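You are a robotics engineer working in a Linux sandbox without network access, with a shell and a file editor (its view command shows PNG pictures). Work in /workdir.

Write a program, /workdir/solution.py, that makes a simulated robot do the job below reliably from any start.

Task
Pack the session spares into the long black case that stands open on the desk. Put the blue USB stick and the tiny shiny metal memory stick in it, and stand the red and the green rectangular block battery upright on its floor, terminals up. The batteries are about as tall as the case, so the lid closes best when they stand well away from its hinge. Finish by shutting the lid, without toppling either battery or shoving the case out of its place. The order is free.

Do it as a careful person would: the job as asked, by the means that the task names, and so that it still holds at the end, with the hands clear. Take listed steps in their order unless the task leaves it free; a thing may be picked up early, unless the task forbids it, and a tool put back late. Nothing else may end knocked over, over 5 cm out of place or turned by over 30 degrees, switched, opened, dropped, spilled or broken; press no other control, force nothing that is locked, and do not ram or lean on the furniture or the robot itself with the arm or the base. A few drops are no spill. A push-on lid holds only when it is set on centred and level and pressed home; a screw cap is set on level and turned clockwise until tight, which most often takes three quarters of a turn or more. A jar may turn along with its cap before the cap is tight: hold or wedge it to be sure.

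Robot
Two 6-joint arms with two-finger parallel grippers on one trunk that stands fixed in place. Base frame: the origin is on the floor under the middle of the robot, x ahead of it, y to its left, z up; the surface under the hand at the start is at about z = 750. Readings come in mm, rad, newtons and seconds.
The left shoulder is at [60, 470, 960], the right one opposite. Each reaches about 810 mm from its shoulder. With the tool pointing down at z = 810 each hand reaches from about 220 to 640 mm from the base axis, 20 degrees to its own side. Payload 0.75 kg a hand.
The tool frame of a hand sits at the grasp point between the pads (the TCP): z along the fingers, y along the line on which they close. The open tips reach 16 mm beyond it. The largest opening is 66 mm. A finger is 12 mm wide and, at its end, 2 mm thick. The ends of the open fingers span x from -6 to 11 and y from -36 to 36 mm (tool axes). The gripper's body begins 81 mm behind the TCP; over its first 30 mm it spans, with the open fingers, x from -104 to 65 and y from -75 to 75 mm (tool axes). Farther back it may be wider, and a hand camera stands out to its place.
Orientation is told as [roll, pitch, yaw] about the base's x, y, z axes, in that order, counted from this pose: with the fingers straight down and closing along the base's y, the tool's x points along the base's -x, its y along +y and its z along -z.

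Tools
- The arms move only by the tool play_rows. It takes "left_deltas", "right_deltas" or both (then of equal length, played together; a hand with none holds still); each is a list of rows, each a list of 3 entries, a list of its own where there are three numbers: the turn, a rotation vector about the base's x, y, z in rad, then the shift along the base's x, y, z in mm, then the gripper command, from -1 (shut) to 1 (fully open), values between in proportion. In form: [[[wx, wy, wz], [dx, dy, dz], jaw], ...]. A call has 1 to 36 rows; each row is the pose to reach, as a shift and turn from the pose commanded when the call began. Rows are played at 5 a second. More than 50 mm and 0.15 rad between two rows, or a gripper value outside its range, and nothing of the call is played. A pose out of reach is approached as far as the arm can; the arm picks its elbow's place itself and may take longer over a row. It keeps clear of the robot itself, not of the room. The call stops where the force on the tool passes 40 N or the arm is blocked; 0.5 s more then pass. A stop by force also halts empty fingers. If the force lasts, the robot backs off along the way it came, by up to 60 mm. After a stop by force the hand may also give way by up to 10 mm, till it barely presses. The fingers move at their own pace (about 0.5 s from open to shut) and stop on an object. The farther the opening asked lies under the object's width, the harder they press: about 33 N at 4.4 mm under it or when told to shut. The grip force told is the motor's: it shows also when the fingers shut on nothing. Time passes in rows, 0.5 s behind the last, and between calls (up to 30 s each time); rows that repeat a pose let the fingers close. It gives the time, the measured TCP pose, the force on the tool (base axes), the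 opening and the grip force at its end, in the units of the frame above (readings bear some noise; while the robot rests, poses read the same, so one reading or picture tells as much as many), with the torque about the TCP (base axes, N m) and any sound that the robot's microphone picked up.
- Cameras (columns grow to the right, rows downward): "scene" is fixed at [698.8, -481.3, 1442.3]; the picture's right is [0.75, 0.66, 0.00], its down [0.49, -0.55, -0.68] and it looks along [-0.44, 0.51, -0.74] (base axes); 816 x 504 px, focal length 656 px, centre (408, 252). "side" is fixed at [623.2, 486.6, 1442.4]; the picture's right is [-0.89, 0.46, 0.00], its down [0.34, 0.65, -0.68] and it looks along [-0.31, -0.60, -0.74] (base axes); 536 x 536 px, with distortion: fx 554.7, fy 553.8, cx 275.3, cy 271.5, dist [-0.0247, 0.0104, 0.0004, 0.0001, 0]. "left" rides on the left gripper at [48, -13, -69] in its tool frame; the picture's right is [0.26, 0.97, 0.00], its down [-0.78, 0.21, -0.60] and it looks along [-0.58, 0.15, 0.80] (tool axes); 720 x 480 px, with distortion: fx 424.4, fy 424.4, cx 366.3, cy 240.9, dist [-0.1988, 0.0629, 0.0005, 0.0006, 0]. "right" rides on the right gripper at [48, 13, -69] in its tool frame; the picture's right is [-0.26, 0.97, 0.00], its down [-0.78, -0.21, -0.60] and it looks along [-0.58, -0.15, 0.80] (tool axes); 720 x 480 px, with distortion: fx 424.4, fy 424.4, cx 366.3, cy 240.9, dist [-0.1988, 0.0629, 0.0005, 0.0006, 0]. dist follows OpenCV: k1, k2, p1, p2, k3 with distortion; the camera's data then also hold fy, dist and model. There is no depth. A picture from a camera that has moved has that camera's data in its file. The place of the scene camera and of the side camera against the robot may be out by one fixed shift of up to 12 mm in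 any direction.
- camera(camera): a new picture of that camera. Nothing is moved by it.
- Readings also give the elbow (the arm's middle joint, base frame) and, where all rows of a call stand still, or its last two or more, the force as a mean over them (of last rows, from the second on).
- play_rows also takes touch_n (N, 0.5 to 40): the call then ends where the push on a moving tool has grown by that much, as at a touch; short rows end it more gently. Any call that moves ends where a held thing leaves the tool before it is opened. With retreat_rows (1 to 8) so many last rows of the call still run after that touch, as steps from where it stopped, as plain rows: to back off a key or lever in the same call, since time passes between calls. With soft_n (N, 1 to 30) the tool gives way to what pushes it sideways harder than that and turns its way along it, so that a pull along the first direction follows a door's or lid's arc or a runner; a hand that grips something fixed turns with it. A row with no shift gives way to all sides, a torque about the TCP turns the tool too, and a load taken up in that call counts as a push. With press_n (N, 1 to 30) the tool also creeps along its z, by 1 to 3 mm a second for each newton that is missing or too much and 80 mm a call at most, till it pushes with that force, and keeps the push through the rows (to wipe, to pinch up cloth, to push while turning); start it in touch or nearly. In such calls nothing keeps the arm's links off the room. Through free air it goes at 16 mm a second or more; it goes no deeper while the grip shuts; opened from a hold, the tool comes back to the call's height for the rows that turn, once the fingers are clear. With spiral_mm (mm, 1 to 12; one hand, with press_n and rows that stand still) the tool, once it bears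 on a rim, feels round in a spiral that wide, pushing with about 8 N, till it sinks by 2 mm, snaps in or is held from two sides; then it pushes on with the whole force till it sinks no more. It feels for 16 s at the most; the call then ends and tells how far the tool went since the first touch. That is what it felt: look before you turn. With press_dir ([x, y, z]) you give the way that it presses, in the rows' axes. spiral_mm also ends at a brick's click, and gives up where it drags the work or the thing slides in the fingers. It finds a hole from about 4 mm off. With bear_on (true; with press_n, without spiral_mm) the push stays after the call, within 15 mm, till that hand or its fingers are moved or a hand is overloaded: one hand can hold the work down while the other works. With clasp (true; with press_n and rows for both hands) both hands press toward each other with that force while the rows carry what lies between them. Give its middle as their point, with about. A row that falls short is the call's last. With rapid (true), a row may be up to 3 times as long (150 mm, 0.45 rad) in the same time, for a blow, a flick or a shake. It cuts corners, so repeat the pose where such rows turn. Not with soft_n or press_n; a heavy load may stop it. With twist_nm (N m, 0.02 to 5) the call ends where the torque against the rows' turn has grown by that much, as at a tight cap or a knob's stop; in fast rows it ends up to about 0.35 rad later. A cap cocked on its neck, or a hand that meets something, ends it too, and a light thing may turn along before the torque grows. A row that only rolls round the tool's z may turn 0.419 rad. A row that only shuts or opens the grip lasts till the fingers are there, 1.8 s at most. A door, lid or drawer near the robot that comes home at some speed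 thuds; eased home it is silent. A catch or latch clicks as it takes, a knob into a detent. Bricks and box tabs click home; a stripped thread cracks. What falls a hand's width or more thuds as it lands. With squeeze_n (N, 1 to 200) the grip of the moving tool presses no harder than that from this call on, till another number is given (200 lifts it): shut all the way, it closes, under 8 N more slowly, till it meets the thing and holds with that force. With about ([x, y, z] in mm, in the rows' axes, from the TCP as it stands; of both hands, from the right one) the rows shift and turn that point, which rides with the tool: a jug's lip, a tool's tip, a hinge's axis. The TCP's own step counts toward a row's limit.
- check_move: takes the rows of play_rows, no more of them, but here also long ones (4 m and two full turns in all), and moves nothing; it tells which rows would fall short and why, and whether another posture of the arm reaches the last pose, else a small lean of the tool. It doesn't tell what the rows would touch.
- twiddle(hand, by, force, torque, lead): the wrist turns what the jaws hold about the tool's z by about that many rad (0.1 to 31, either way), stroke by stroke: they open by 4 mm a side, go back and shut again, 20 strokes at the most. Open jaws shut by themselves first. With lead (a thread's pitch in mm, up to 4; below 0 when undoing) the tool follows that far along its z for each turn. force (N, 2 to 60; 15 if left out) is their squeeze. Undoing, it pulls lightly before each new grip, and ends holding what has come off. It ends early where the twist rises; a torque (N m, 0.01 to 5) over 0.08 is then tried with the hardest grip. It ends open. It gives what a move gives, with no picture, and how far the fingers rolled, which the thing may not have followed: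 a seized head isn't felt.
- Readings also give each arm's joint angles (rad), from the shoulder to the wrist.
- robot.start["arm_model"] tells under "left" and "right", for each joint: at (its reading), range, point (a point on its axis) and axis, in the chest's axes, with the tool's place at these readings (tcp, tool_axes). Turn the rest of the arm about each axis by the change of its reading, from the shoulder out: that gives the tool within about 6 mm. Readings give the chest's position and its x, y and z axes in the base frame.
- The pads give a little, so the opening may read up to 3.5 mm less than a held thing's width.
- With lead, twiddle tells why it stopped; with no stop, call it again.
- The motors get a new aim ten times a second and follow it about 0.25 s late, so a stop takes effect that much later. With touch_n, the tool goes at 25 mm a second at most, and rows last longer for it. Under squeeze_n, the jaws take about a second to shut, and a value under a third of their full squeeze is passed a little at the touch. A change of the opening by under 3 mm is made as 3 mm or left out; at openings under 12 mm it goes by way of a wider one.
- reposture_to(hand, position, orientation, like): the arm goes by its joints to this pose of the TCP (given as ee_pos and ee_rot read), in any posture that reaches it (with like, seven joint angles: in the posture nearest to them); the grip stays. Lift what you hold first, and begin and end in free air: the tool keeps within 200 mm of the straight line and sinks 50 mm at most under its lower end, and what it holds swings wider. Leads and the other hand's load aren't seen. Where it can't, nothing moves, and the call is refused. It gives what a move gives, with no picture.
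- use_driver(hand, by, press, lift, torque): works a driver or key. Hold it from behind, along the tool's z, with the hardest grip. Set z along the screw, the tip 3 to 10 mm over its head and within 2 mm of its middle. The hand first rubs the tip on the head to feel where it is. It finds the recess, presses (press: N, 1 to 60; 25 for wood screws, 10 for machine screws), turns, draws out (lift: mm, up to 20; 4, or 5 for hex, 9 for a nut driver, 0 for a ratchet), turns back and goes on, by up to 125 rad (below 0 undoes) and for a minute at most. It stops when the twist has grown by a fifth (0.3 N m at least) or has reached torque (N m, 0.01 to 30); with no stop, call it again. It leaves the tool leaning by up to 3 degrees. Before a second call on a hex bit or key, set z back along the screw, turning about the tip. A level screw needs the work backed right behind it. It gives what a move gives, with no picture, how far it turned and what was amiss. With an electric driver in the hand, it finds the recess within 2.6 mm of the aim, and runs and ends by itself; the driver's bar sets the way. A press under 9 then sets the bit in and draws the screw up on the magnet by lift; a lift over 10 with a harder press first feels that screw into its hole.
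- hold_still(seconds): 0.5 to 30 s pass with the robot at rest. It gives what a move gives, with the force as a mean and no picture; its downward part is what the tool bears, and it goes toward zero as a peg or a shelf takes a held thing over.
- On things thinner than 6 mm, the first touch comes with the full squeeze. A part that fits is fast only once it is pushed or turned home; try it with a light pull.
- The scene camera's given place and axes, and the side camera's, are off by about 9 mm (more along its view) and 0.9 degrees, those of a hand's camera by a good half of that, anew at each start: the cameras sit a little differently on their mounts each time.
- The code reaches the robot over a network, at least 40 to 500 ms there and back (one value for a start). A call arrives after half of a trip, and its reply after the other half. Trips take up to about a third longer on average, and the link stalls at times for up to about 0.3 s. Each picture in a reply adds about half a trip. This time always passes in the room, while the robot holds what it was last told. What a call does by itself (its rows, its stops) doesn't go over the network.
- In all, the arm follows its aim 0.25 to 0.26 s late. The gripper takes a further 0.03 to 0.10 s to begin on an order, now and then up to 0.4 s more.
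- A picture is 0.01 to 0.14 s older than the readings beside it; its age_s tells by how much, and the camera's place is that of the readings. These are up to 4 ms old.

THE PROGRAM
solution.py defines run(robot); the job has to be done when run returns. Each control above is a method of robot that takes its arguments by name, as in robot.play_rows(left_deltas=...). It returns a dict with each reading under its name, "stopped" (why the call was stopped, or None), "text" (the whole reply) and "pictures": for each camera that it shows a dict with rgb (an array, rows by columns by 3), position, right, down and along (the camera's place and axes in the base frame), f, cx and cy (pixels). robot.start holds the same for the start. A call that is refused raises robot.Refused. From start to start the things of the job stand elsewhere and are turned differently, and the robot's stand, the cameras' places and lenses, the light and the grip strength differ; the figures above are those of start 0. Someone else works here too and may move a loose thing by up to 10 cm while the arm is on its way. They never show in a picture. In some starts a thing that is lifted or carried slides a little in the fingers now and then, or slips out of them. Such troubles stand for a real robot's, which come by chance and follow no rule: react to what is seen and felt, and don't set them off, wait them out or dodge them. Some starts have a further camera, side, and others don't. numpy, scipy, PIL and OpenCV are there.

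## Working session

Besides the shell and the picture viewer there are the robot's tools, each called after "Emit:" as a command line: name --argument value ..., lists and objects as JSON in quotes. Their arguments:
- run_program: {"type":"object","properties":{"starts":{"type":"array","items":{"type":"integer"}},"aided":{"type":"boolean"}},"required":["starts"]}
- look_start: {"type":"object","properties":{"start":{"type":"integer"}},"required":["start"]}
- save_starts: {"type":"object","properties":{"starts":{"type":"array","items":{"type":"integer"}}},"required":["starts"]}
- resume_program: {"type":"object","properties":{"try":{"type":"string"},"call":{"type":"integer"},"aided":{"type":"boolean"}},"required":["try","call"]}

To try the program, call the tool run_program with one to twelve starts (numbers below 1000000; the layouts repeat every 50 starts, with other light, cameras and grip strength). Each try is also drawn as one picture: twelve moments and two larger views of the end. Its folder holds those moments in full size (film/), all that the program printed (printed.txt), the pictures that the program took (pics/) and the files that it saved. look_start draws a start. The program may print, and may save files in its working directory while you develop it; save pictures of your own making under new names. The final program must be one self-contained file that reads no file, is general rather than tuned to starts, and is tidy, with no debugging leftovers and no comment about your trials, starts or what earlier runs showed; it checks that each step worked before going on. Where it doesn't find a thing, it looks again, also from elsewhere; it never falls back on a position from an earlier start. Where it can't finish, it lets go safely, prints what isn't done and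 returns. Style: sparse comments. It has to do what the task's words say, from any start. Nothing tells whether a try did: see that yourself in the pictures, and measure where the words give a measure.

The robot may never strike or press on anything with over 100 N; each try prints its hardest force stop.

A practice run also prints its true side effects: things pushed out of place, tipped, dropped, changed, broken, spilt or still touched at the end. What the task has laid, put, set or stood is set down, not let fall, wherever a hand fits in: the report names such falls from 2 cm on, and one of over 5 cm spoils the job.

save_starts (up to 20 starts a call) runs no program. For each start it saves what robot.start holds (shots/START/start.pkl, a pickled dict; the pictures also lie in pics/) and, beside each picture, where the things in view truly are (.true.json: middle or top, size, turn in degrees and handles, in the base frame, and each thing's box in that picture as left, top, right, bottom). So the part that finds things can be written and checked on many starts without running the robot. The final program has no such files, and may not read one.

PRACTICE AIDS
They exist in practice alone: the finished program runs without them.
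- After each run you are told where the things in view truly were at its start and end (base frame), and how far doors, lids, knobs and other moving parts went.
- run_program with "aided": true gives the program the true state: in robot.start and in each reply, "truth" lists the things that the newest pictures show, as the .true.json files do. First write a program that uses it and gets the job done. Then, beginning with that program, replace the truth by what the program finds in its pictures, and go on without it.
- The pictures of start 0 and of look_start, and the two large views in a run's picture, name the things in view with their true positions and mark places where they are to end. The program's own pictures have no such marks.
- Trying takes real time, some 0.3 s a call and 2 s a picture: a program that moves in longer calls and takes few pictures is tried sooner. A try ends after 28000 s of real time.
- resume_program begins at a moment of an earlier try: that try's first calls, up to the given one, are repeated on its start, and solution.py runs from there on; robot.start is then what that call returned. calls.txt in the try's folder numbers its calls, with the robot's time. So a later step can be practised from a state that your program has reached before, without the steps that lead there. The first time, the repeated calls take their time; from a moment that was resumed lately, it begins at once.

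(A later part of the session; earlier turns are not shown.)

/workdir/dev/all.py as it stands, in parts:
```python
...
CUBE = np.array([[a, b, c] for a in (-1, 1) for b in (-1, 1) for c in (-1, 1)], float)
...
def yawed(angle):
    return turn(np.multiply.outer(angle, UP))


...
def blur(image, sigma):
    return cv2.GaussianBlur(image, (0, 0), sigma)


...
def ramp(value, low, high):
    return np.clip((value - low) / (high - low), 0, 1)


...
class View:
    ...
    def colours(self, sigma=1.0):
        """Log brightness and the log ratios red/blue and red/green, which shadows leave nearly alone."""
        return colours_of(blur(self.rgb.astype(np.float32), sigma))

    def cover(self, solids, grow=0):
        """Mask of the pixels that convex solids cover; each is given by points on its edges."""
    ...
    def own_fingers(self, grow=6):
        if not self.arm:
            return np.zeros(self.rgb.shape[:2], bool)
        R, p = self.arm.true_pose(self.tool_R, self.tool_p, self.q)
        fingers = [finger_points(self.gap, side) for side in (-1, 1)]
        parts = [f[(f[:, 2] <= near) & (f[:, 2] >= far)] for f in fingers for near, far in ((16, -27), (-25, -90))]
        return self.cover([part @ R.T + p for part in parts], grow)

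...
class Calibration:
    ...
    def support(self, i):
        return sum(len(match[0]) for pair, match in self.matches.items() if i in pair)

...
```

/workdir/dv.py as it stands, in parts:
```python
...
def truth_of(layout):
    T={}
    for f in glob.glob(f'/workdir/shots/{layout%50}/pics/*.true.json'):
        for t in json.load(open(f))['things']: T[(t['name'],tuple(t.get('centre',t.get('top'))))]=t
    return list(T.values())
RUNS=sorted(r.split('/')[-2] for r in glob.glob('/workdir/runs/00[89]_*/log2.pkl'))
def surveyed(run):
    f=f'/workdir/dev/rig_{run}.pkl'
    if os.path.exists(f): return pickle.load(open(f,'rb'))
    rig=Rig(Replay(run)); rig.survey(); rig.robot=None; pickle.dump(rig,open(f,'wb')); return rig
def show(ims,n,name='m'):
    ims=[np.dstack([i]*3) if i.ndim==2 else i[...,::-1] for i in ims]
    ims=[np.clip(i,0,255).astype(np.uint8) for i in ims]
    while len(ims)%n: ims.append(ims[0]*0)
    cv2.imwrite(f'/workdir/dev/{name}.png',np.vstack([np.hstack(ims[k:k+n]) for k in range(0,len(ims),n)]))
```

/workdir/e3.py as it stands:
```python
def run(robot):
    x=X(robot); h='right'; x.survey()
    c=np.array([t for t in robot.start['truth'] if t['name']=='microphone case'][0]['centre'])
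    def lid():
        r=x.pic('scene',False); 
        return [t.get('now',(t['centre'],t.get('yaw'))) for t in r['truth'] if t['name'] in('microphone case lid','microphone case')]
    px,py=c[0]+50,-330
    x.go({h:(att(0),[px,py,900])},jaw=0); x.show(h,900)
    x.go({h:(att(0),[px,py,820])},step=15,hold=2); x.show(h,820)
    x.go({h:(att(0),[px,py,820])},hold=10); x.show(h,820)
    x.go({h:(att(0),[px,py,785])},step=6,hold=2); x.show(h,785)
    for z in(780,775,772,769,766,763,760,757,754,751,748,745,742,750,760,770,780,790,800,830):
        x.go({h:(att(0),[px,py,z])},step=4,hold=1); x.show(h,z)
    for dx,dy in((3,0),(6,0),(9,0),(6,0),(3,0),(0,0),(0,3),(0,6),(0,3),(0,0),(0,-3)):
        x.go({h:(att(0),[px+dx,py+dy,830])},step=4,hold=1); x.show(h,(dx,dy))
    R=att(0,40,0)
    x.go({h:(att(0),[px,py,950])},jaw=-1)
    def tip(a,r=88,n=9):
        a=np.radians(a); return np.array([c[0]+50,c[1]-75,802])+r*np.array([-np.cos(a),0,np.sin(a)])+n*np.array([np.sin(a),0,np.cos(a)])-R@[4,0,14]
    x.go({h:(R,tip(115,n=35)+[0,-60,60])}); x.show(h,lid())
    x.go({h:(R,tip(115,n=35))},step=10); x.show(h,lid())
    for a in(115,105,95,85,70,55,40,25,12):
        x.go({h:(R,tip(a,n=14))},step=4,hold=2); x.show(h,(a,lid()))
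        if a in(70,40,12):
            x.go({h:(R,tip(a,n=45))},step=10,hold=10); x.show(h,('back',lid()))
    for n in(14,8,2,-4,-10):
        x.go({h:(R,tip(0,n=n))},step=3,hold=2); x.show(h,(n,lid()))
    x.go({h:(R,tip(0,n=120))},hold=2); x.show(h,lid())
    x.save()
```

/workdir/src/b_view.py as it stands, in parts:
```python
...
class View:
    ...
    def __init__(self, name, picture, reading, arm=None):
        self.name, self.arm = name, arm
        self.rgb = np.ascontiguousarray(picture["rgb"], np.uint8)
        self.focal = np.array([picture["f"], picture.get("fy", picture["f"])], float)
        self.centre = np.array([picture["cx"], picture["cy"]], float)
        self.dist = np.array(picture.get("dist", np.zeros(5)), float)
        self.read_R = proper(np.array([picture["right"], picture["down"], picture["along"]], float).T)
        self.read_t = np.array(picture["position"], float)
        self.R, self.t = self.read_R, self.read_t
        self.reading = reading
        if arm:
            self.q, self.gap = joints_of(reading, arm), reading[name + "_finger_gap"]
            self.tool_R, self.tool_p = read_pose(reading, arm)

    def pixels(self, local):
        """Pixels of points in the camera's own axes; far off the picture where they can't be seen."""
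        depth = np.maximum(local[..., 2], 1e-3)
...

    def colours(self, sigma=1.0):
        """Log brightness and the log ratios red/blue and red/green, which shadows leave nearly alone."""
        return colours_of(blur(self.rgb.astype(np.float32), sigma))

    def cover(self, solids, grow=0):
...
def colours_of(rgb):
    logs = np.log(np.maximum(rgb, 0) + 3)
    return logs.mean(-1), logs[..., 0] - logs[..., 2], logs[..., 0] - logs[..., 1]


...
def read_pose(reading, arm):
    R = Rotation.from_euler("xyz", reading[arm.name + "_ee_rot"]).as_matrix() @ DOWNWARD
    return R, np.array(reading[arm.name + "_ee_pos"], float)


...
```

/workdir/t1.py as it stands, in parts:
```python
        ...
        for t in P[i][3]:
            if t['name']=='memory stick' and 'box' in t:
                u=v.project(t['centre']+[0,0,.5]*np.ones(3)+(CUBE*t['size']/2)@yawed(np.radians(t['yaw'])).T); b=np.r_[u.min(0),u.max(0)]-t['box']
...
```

View /workdir/dev/m.png

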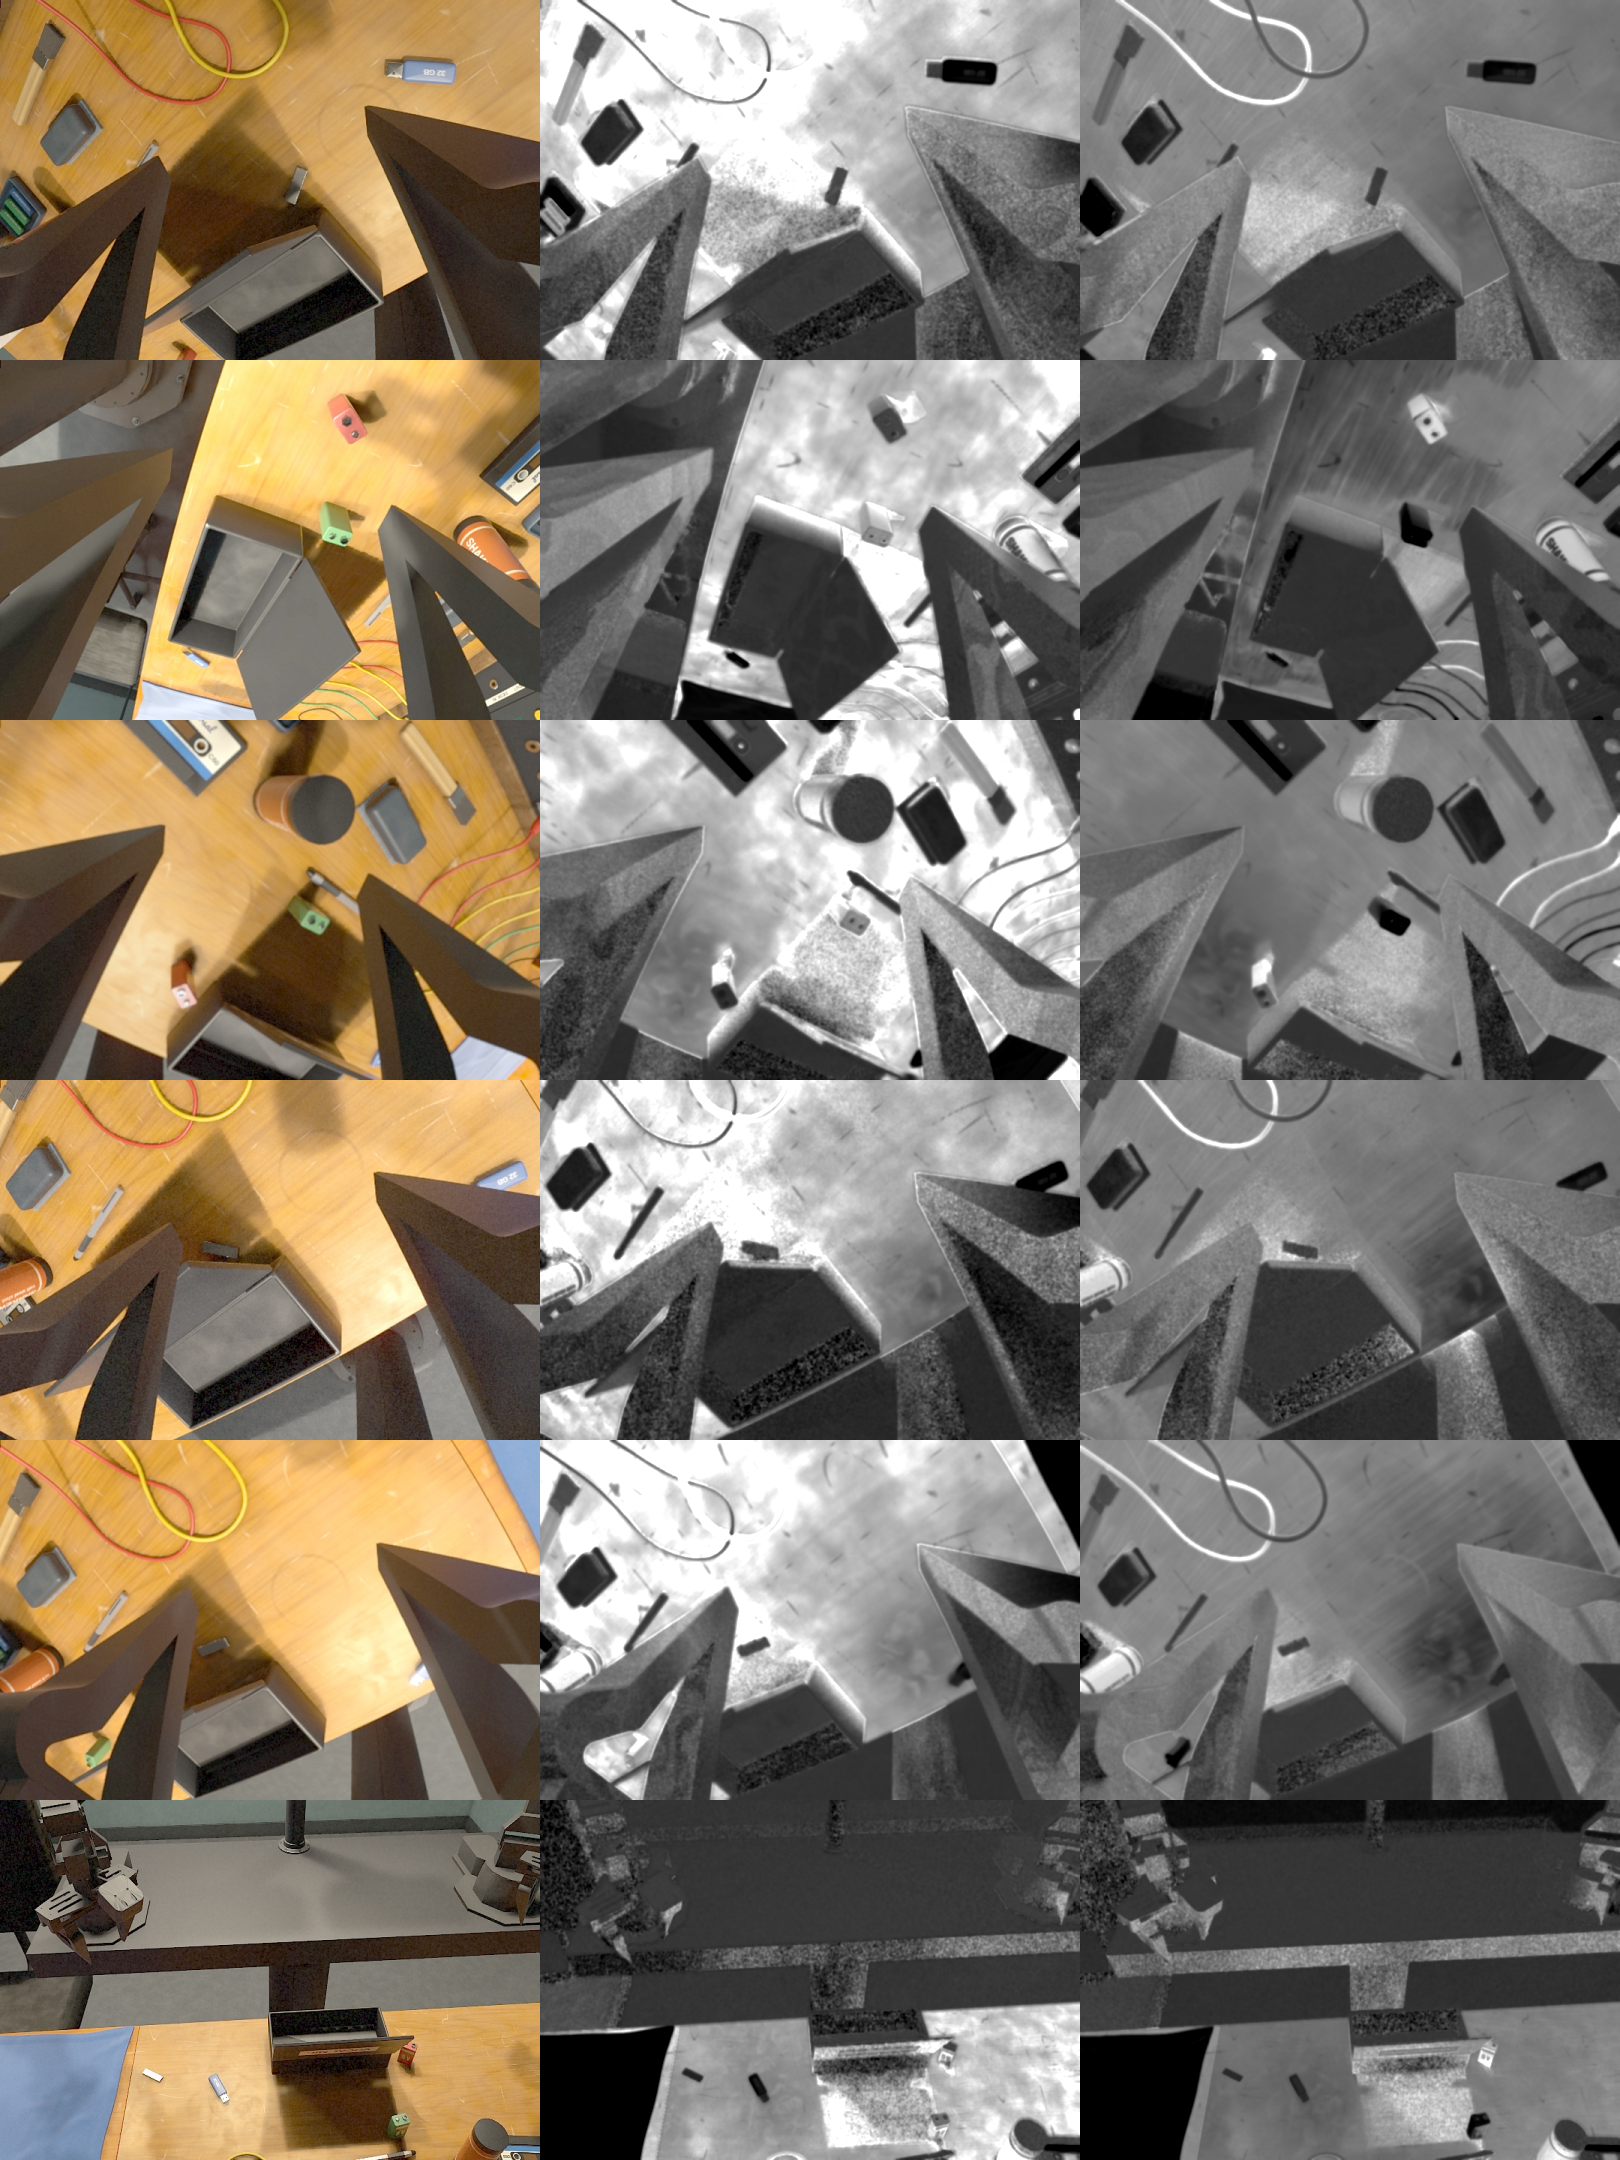

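```bash
cd /workdir && cat >> dv.py <<'E'
def tbox(t,shrink=0): return np.array(t['centre'])+(CUBE*(np.array(t['size'])/2-shrink))@yawed(np.radians(t['yaw'])).T
def named(layout):
    T={}
    bats=[]
    for t in truth_of(layout):
        if t['name']=='block battery': bats.append(t)
        else: T[t['name']]=t
    T['bats']=bats
    return T
E
python3 - <<'E'
exec(open('dv.py').read())
import matplotlib; matplotlib.use('agg'); import matplotlib.pyplot as plt
S={k:[] for k in('desk','bat','usb','mem','lid')}
rng=np.random.default_rng(0)
for r in RUNS:
    c=surveyed(r).calibration; T=named(int(r.split('start')[1])); cs=T['microphone case']; cx,cy,_=cs['centre']
    lid=np.array([[cx+50+a,cy+s*112,802+b] for s in(-1,1) for a,b in((0,0),(6,-3),(44,94),(50,91))])
    for i,v in enumerate(c.views):
        if not c.support(i): continue
        F=np.dstack(v.colours(1.0)); occ=v.own_fingers()|v.cover([tbox(cs),lid],3)
        def add(k,m,n):
            x=F[m]; S[k].append(x[rng.permutation(len(x))[:n]])
        for b in T['bats']: add('bat',v.cover([tbox(b,2)])&~occ,30)
        add('usb',v.cover([tbox(T['usb stick'],3)])&~occ,30); add('mem',v.cover([tbox(T['memory stick'],2)])&~occ,40)
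        add('lid',v.cover([tbox(cs,2),lid])&~v.own_fingers(),60)
        allb=v.cover([tbox(t) for t in T['bats']+[T['usb stick'],T['memory stick']]],5)
        add('desk',v.cover([np.array([[cx+a,cy+b,750] for a in(-65,170) for b in(-340,260)])])&~occ&~allb&(~v.cover([tbox(T['percussion shaker'])],4) if 'percussion shaker' in T else True),200)
fig,ax=plt.subplots(2,5,figsize=(20,9))
for k,(n,x) in enumerate(S.items()):
    x=np.vstack(x); 
    ax[0,k].scatter(x[:,2],x[:,1]-x[:,2],c=x[:,0],s=2,vmin=1.5,vmax=5.5,cmap='jet'); ax[0,k].set_xlim(-1,1.8); ax[0,k].set_ylim(-.8,2); ax[0,k].set_title(n+' red/yellow'); ax[0,k].grid()
    ax[1,k].scatter(x[:,0],x[:,1],c=x[:,2],s=2,vmin=-.5,vmax=1.5,cmap='jet'); ax[1,k].set_xlim(1,5.7); ax[1,k].set_ylim(-1.2,3); ax[1,k].grid()
plt.tight_layout(); plt.savefig('dev/m.png',dpi=80)
E
```

```text
Traceback (most recent call last):
  File "<stdin>", line 2, in <module>
ModuleNotFoundError: No module named 'matplotlib'
```

View /workdir/dev/m.png

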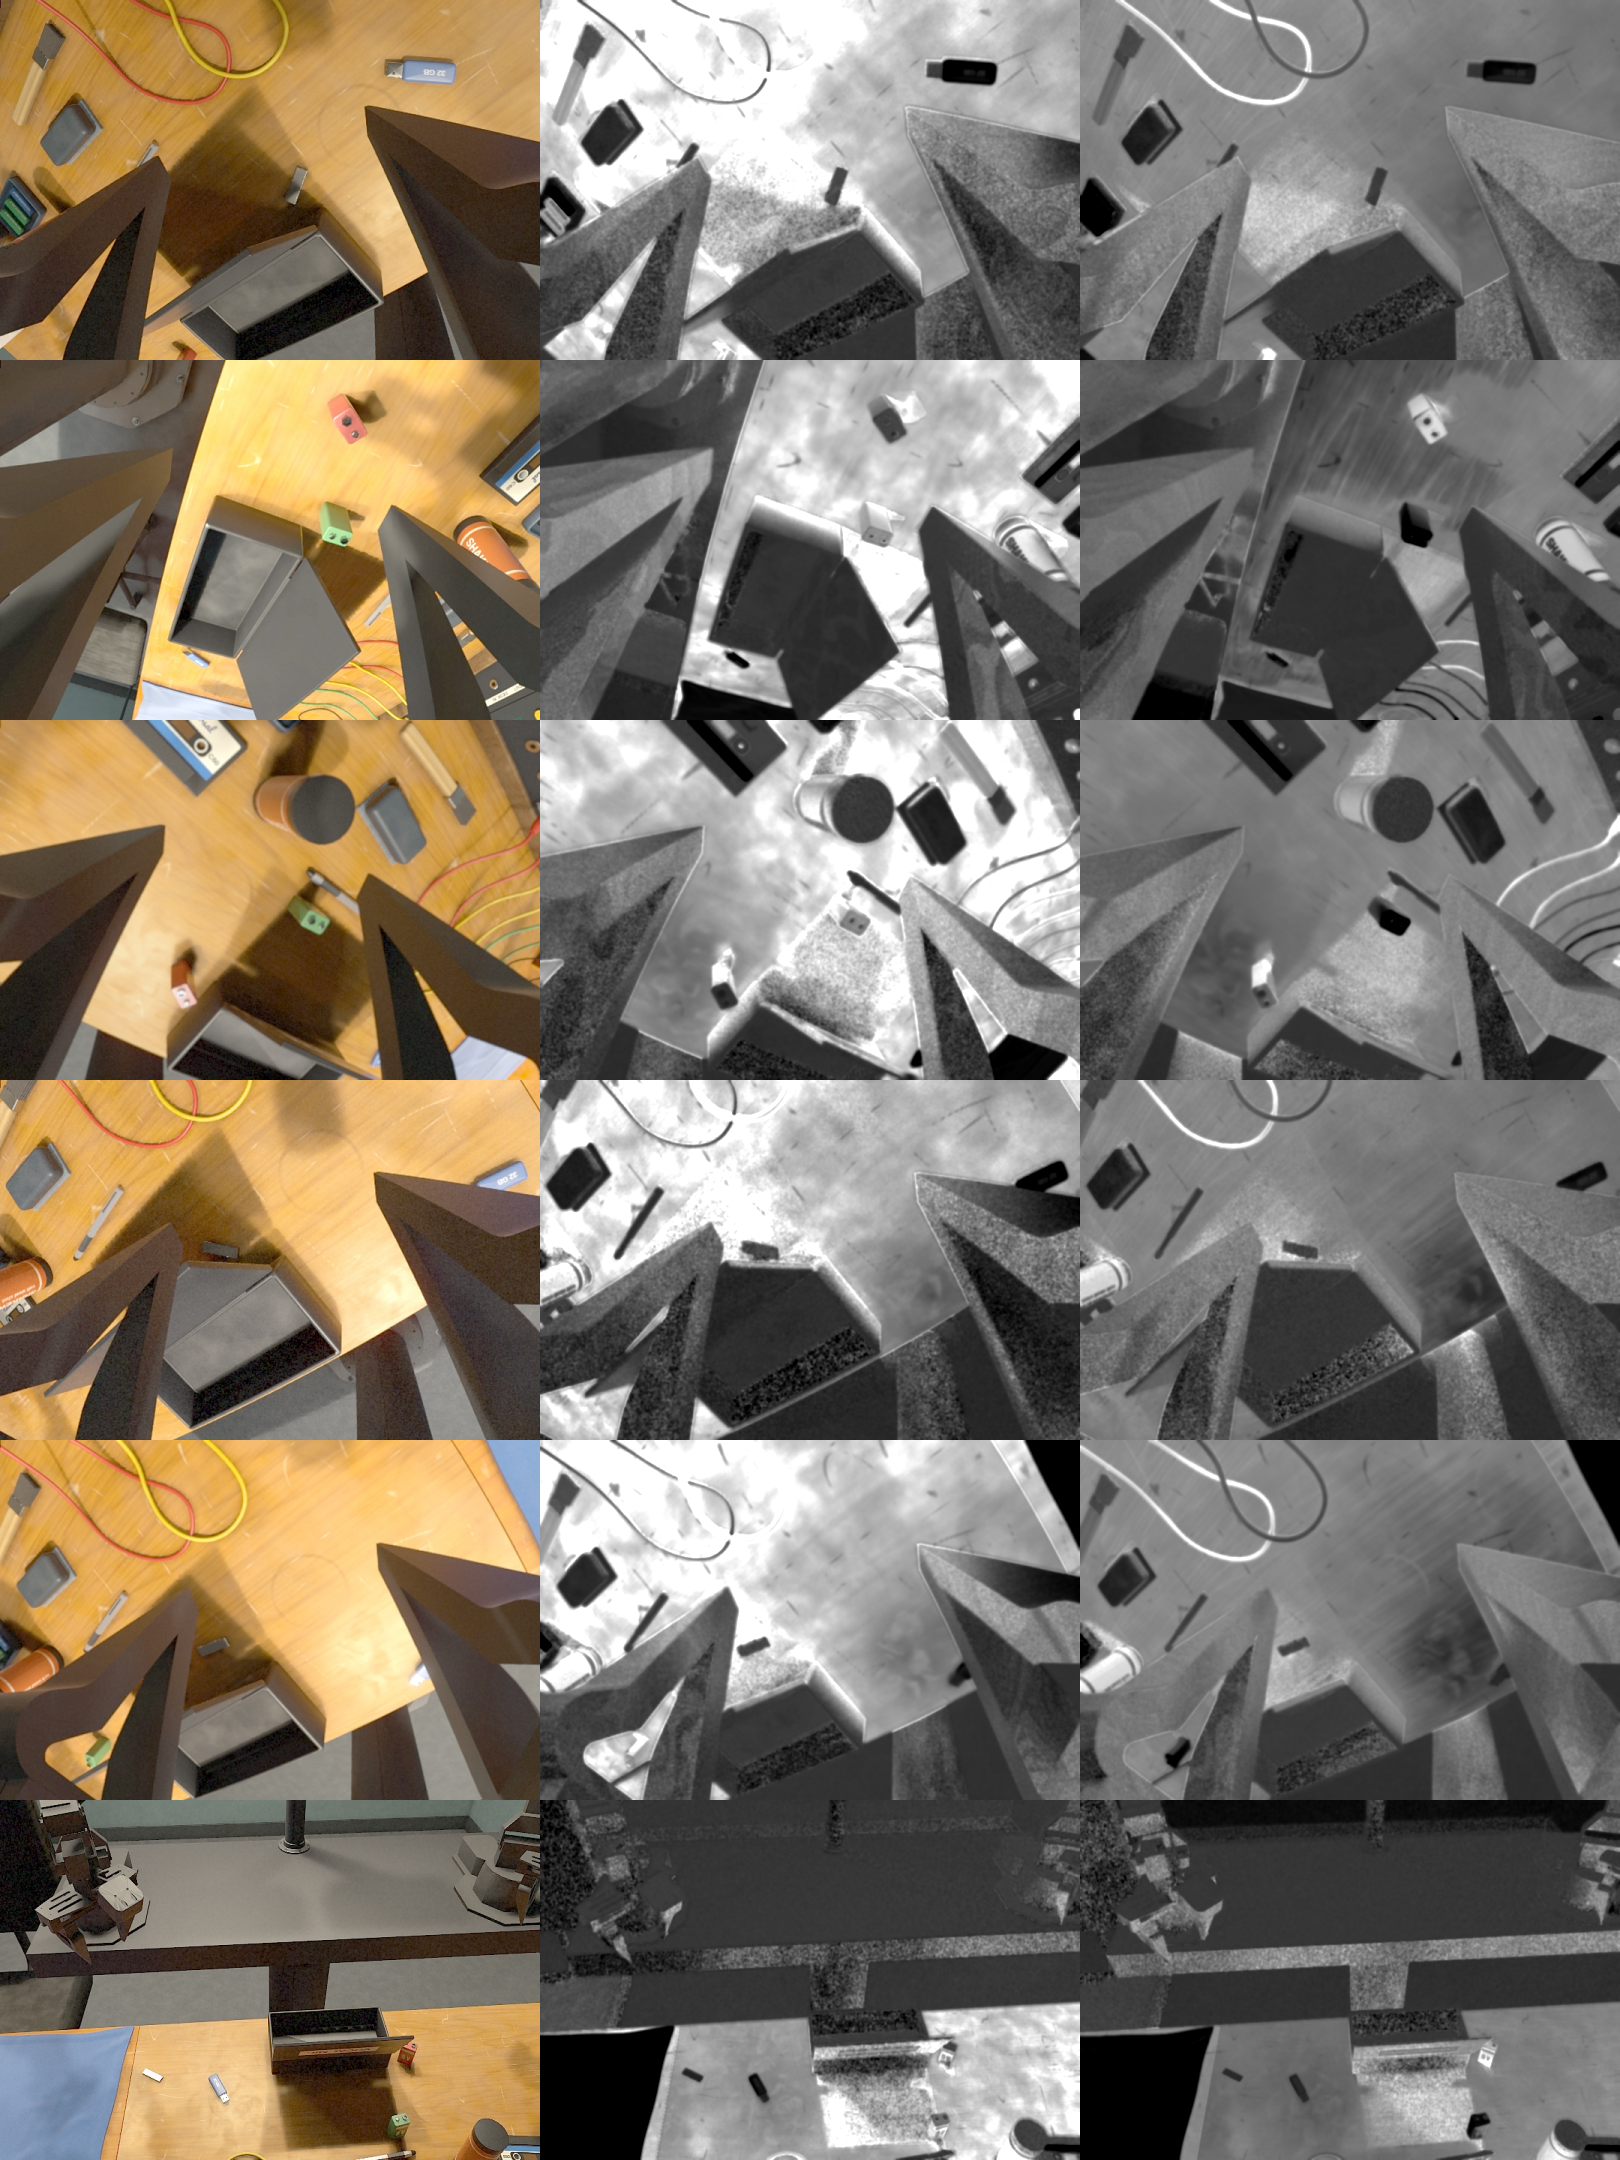

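```bash
cd /workdir && python3 - <<'E'
exec(open('dv.py').read())
S={k:[] for k in('desk','bat','usb','mem','lid')}
rng=np.random.default_rng(0)
for r in RUNS:
    c=surveyed(r).calibration; T=named(int(r.split('start')[1])); cs=T['microphone case']; cx,cy,_=cs['centre']
    lid=np.array([[cx+50+a,cy+s*112,802+b] for s in(-1,1) for a,b in((0,0),(6,-3),(44,94),(50,91))])
    for i,v in enumerate(c.views):
        if not c.support(i): continue
        F=np.dstack(v.colours(1.0)); occ=v.own_fingers()|v.cover([tbox(cs),lid],3)
        def add(k,m,n):
            x=F[m]; S[k].append(x[rng.permutation(len(x))[:n]])
        for b in T['bats']: add('bat',v.cover([tbox(b,2)])&~occ,30)
        add('usb',v.cover([tbox(T['usb stick'],3)])&~occ,30); add('mem',v.cover([tbox(T['memory stick'],2)])&~occ,40)
        add('lid',v.cover([tbox(cs,2),lid])&~v.own_fingers(),60)
        allb=v.cover([tbox(t) for t in T['bats']+[T['usb stick'],T['memory stick']]],5)
        add('desk',v.cover([np.array([[cx+a,cy+b,750] for a in(-65,170) for b in(-340,260)])])&~occ&~allb&(~v.cover([tbox(T['percussion shaker'])],4) if 'percussion shaker' in T else True),200)
S={k:np.vstack(x) for k,x in S.items()}; pickle.dump(S,open('dev/S.pkl','wb'))
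def sc(x,y,xr,yr,c,title):
    im=np.full((330,330,3),255,np.uint8)
    f=lambda v,r:((np.asarray(v)-r[0])/(r[1]-r[0])*329).astype(int)
    for g in np.arange(-1,6,.5):
        cv2.line(im,(int(f(g,xr)),0),(int(f(g,xr)),329),(200,)*3 if g%1 else (120,)*3); cv2.line(im,(0,329-int(f(g,yr))),(329,329-int(f(g,yr))),(200,)*3 if g%1 else (120,)*3)
    col=cv2.applyColorMap(np.clip(c*255,0,255).astype(np.uint8)[:,None],cv2.COLORMAP_JET)[:,0,::-1]
    im[329-np.clip(f(y,yr),0,329),np.clip(f(x,xr),0,329)]=col; cv2.putText(im,title,(5,15),0,.5,(0,0,0)); return im
show([sc(x[:,2],x[:,1]-x[:,2],(-1,2),(-1,2),(x[:,0]-1.5)/4,k+' red -1..2 / yel -1..2') for k,x in S.items()]+[sc(x[:,0],x[:,1],(1,6),(-1,3),(x[:,2]+.5)/2,'light 1..6 / warm -1..3') for x in S.values()]+[sc(x[:,0],x[:,2],(1,6),(-1,2),(x[:,1]-x[:,2]+.5)/2,'light 1..6 / red -1..2') for x in S.values()],5)
E
```

```text
(no output)
```

View /workdir/dev/m.png

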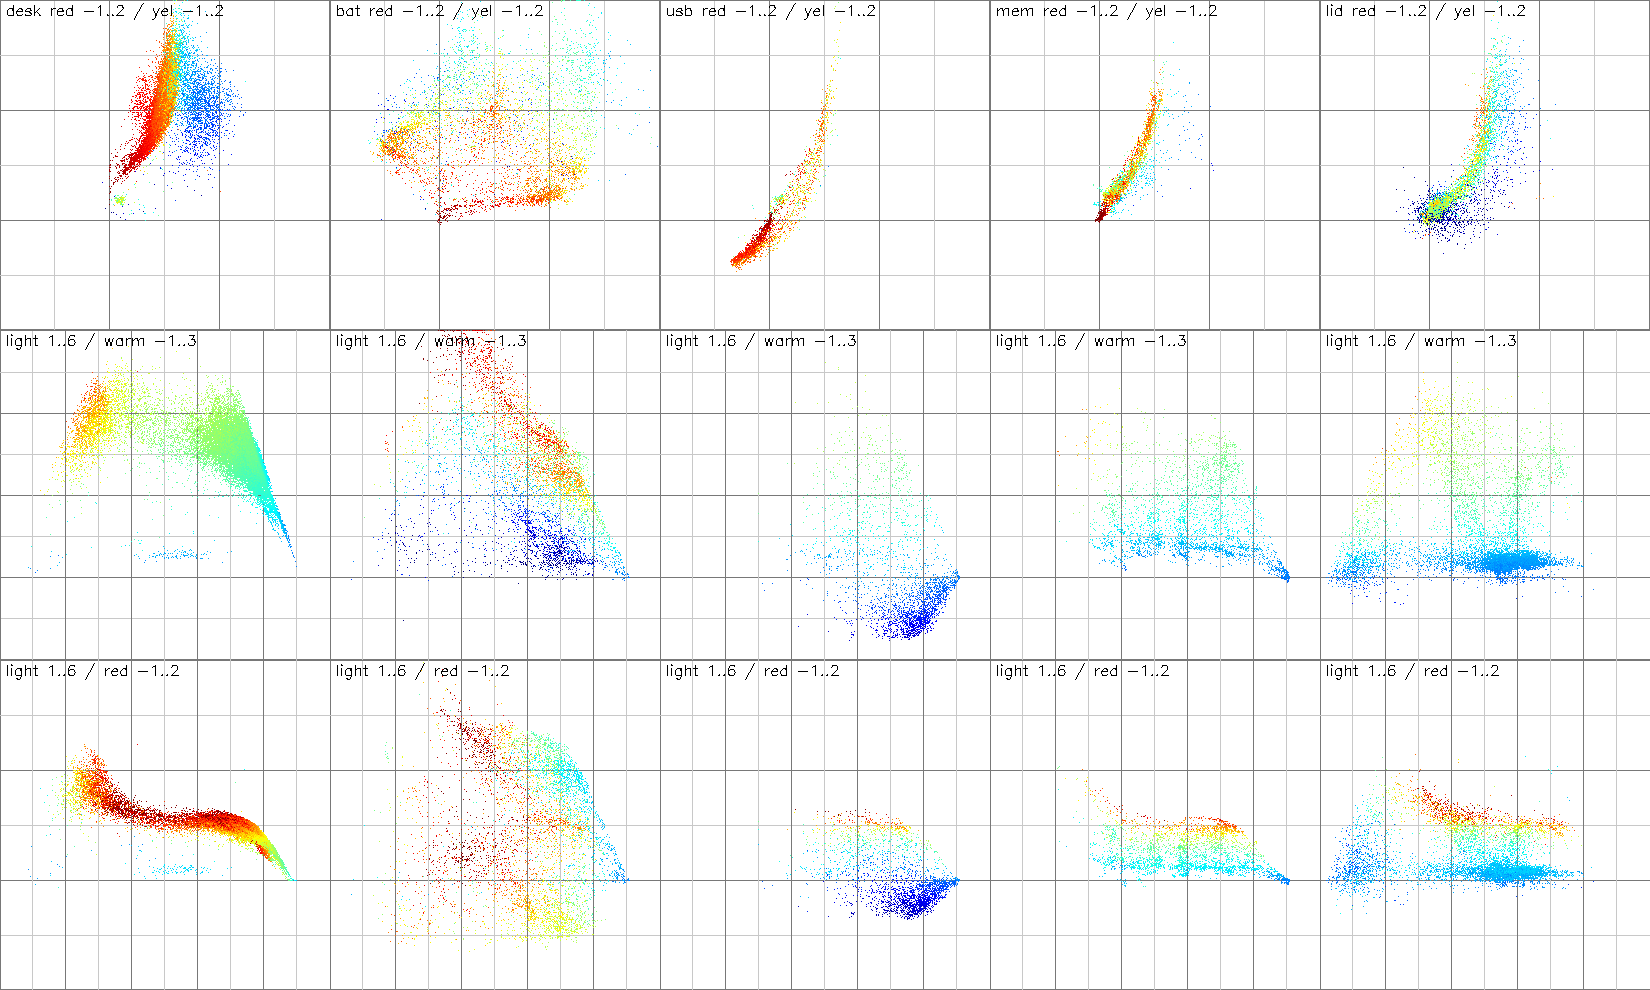

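```bash
cd /workdir && python3 - <<'E'
exec(open('dv.py').read())
S=pickle.load(open('dev/S.pkl','rb'))
d=S['desk']; d=d[(d[:,1]>0.6)|(d[:,0]>5)]
for lo in np.arange(1.75,5.5,.25):
    x=d[(d[:,0]>=lo)&(d[:,0]<lo+.25)]
    if len(x)>5: print(lo+.125,len(x),'warm',np.percentile(x[:,1],[1,10,50]),'red',np.percentile(x[:,2],[1,50,99]))
x=np.vstack([S['usb'],S['mem'],S['lid'],d]); x=x[x[:,0]>3.2]; y=x[:,1]-x[:,2]
for lo in np.arange(-.4,1.8,.2):
    z=x[(y>=lo)&(y<lo+.2)]; print(round(lo+.1,1),np.percentile(z[:,2],[1,50,99]))
E
```

```text
1.875 59 warm [0.87 1.04 1.38] red [0.43 0.77 0.96]
2.125 362 warm [0.9  1.31 1.65] red [0.5  0.84 1.11]
2.375 995 warm [1.26 1.59 1.9 ] red [0.57 0.85 1.17]
2.625 829 warm [1.46 1.73 2.  ] red [0.55 0.76 1.08]
2.875 474 warm [1.43 1.74 2.07] red [0.48 0.65 0.84]
3.125 339 warm [1.26 1.67 1.97] red [0.46 0.6  0.73]
3.375 328 warm [0.92 1.52 1.84] red [0.39 0.55 0.66]
3.625 302 warm [1.1  1.47 1.73] red [0.39 0.53 0.67]
3.875 538 warm [1.09 1.47 1.74] red [0.38 0.54 0.64]
4.125 1392 warm [1.26 1.46 1.69] red [0.43 0.54 0.62]
4.375 4149 warm [1.21 1.42 1.66] red [0.42 0.52 0.62]
4.625 10975 warm [1.15 1.34 1.54] red [0.38 0.49 0.58]
4.875 8290 warm [0.95 1.14 1.4 ] red [0.29 0.44 0.53]
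5.125 1623 warm [0.64 0.77 1.  ] red [0.15 0.31 0.41]
5.375 200 warm [0.26 0.43 0.6 ] red [-0.    0.12  0.2 ]
-0.3 [-0.33 -0.2   0.03]
-0.1 [-0.16 -0.03  0.22]
0.1 [-0.03  0.07  0.26]
0.3 [0.01 0.17 0.44]
0.5 [0.05 0.29 0.51]
0.7 [0.22 0.38 0.53]
0.9 [0.32 0.46 0.55]
1.1 [0.3  0.5  0.59]
1.3 [0.33 0.53 0.62]
1.5 [0.43 0.55 0.65]
1.7 [0.46 0.56 0.67]
```

```bash
cd /workdir && python3 - <<'E'
s=open('src/b_view.py').read()
s=s.replace('''    def colours(self, sigma=1.0):
        """Log brightness and the log ratios red/blue and red/green, which shadows leave nearly alone."""
        return colours_of(blur(self.rgb.astype(np.float32), sigma))
''','''    def sort_colours(self):
        """How much each pixel is of each paint. Wood, grey and blue lie on one curve of hues."""
        light, warm, red = colours_of(blur(self.rgb.astype(np.float32), 0.9))
        off_curve = red - np.interp(warm - red, [-0.6, 0, 0.5, 0.9, 1.3, 2], [-0.45, 0.02, 0.29, 0.46, 0.53, 0.57])
        wood = np.interp(light, [1.5, 2.4, 4.3, 4.9, 5.15, 5.55], [0.8, 1.45, 1.4, 1.05, 0.72, 0.22])
        paints = {"red": ramp(off_curve - np.interp(light, [2.4, 3.0, 3.4], [0.6, 0.2, 0.05]), 0.03, 0.33),
                  "green": ramp(-off_curve - np.interp(light, [1.5, 2.4, 4.7, 5.0], [0.3, 0, 0, 0.15]), 0.06, 0.4),
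                  "blue": ramp(-warm, -0.1, 0.25) * ramp(light, 2.0, 2.8),
                  "pale": ramp(warm / wood, 0.9, 0.4)}
        paints["grey"] = paints["pale"] * (1 - np.max([paints[name] for name in ("red", "green", "blue")], axis=0))
        self.paints = {name: (255 * paint).astype(np.uint8) for name, paint in paints.items()}
''')
s=s.replace('''            self.tool_R, self.tool_p = read_pose(reading, arm)

''','''            self.tool_R, self.tool_p = read_pose(reading, arm)
        self.sort_colours()

''')
open('src/b_view.py','w').write(s)
E
cat >> dv.py <<'E'
_s=surveyed
def surveyed(run):
    rig=_s(run)
    for v in rig.calibration.views: v.sort_colours()
    return rig
E
python3 - <<'E'
exec(open('dv.py').read())
ims=[]
for r,ks in(('009_start27',(7,)),('009_start38',(4,7)),('009_start6',(6,10)),('009_start23',(7,)),('009_start13',(7,10)),('009_start7',(6,))):
    c=surveyed(r).calibration
    for k in ks:
        P={n:p.astype(float) for n,p in c.views[k].paints.items()}
        ims+=[cv2.resize(np.dstack([P['red']+P['grey']*.6,P['green']+P['grey']*.6,P['blue']+P['grey']*.6]),(540,360),interpolation=cv2.INTER_AREA)]
show(ims,3)
E
```

```text
(no output)
```

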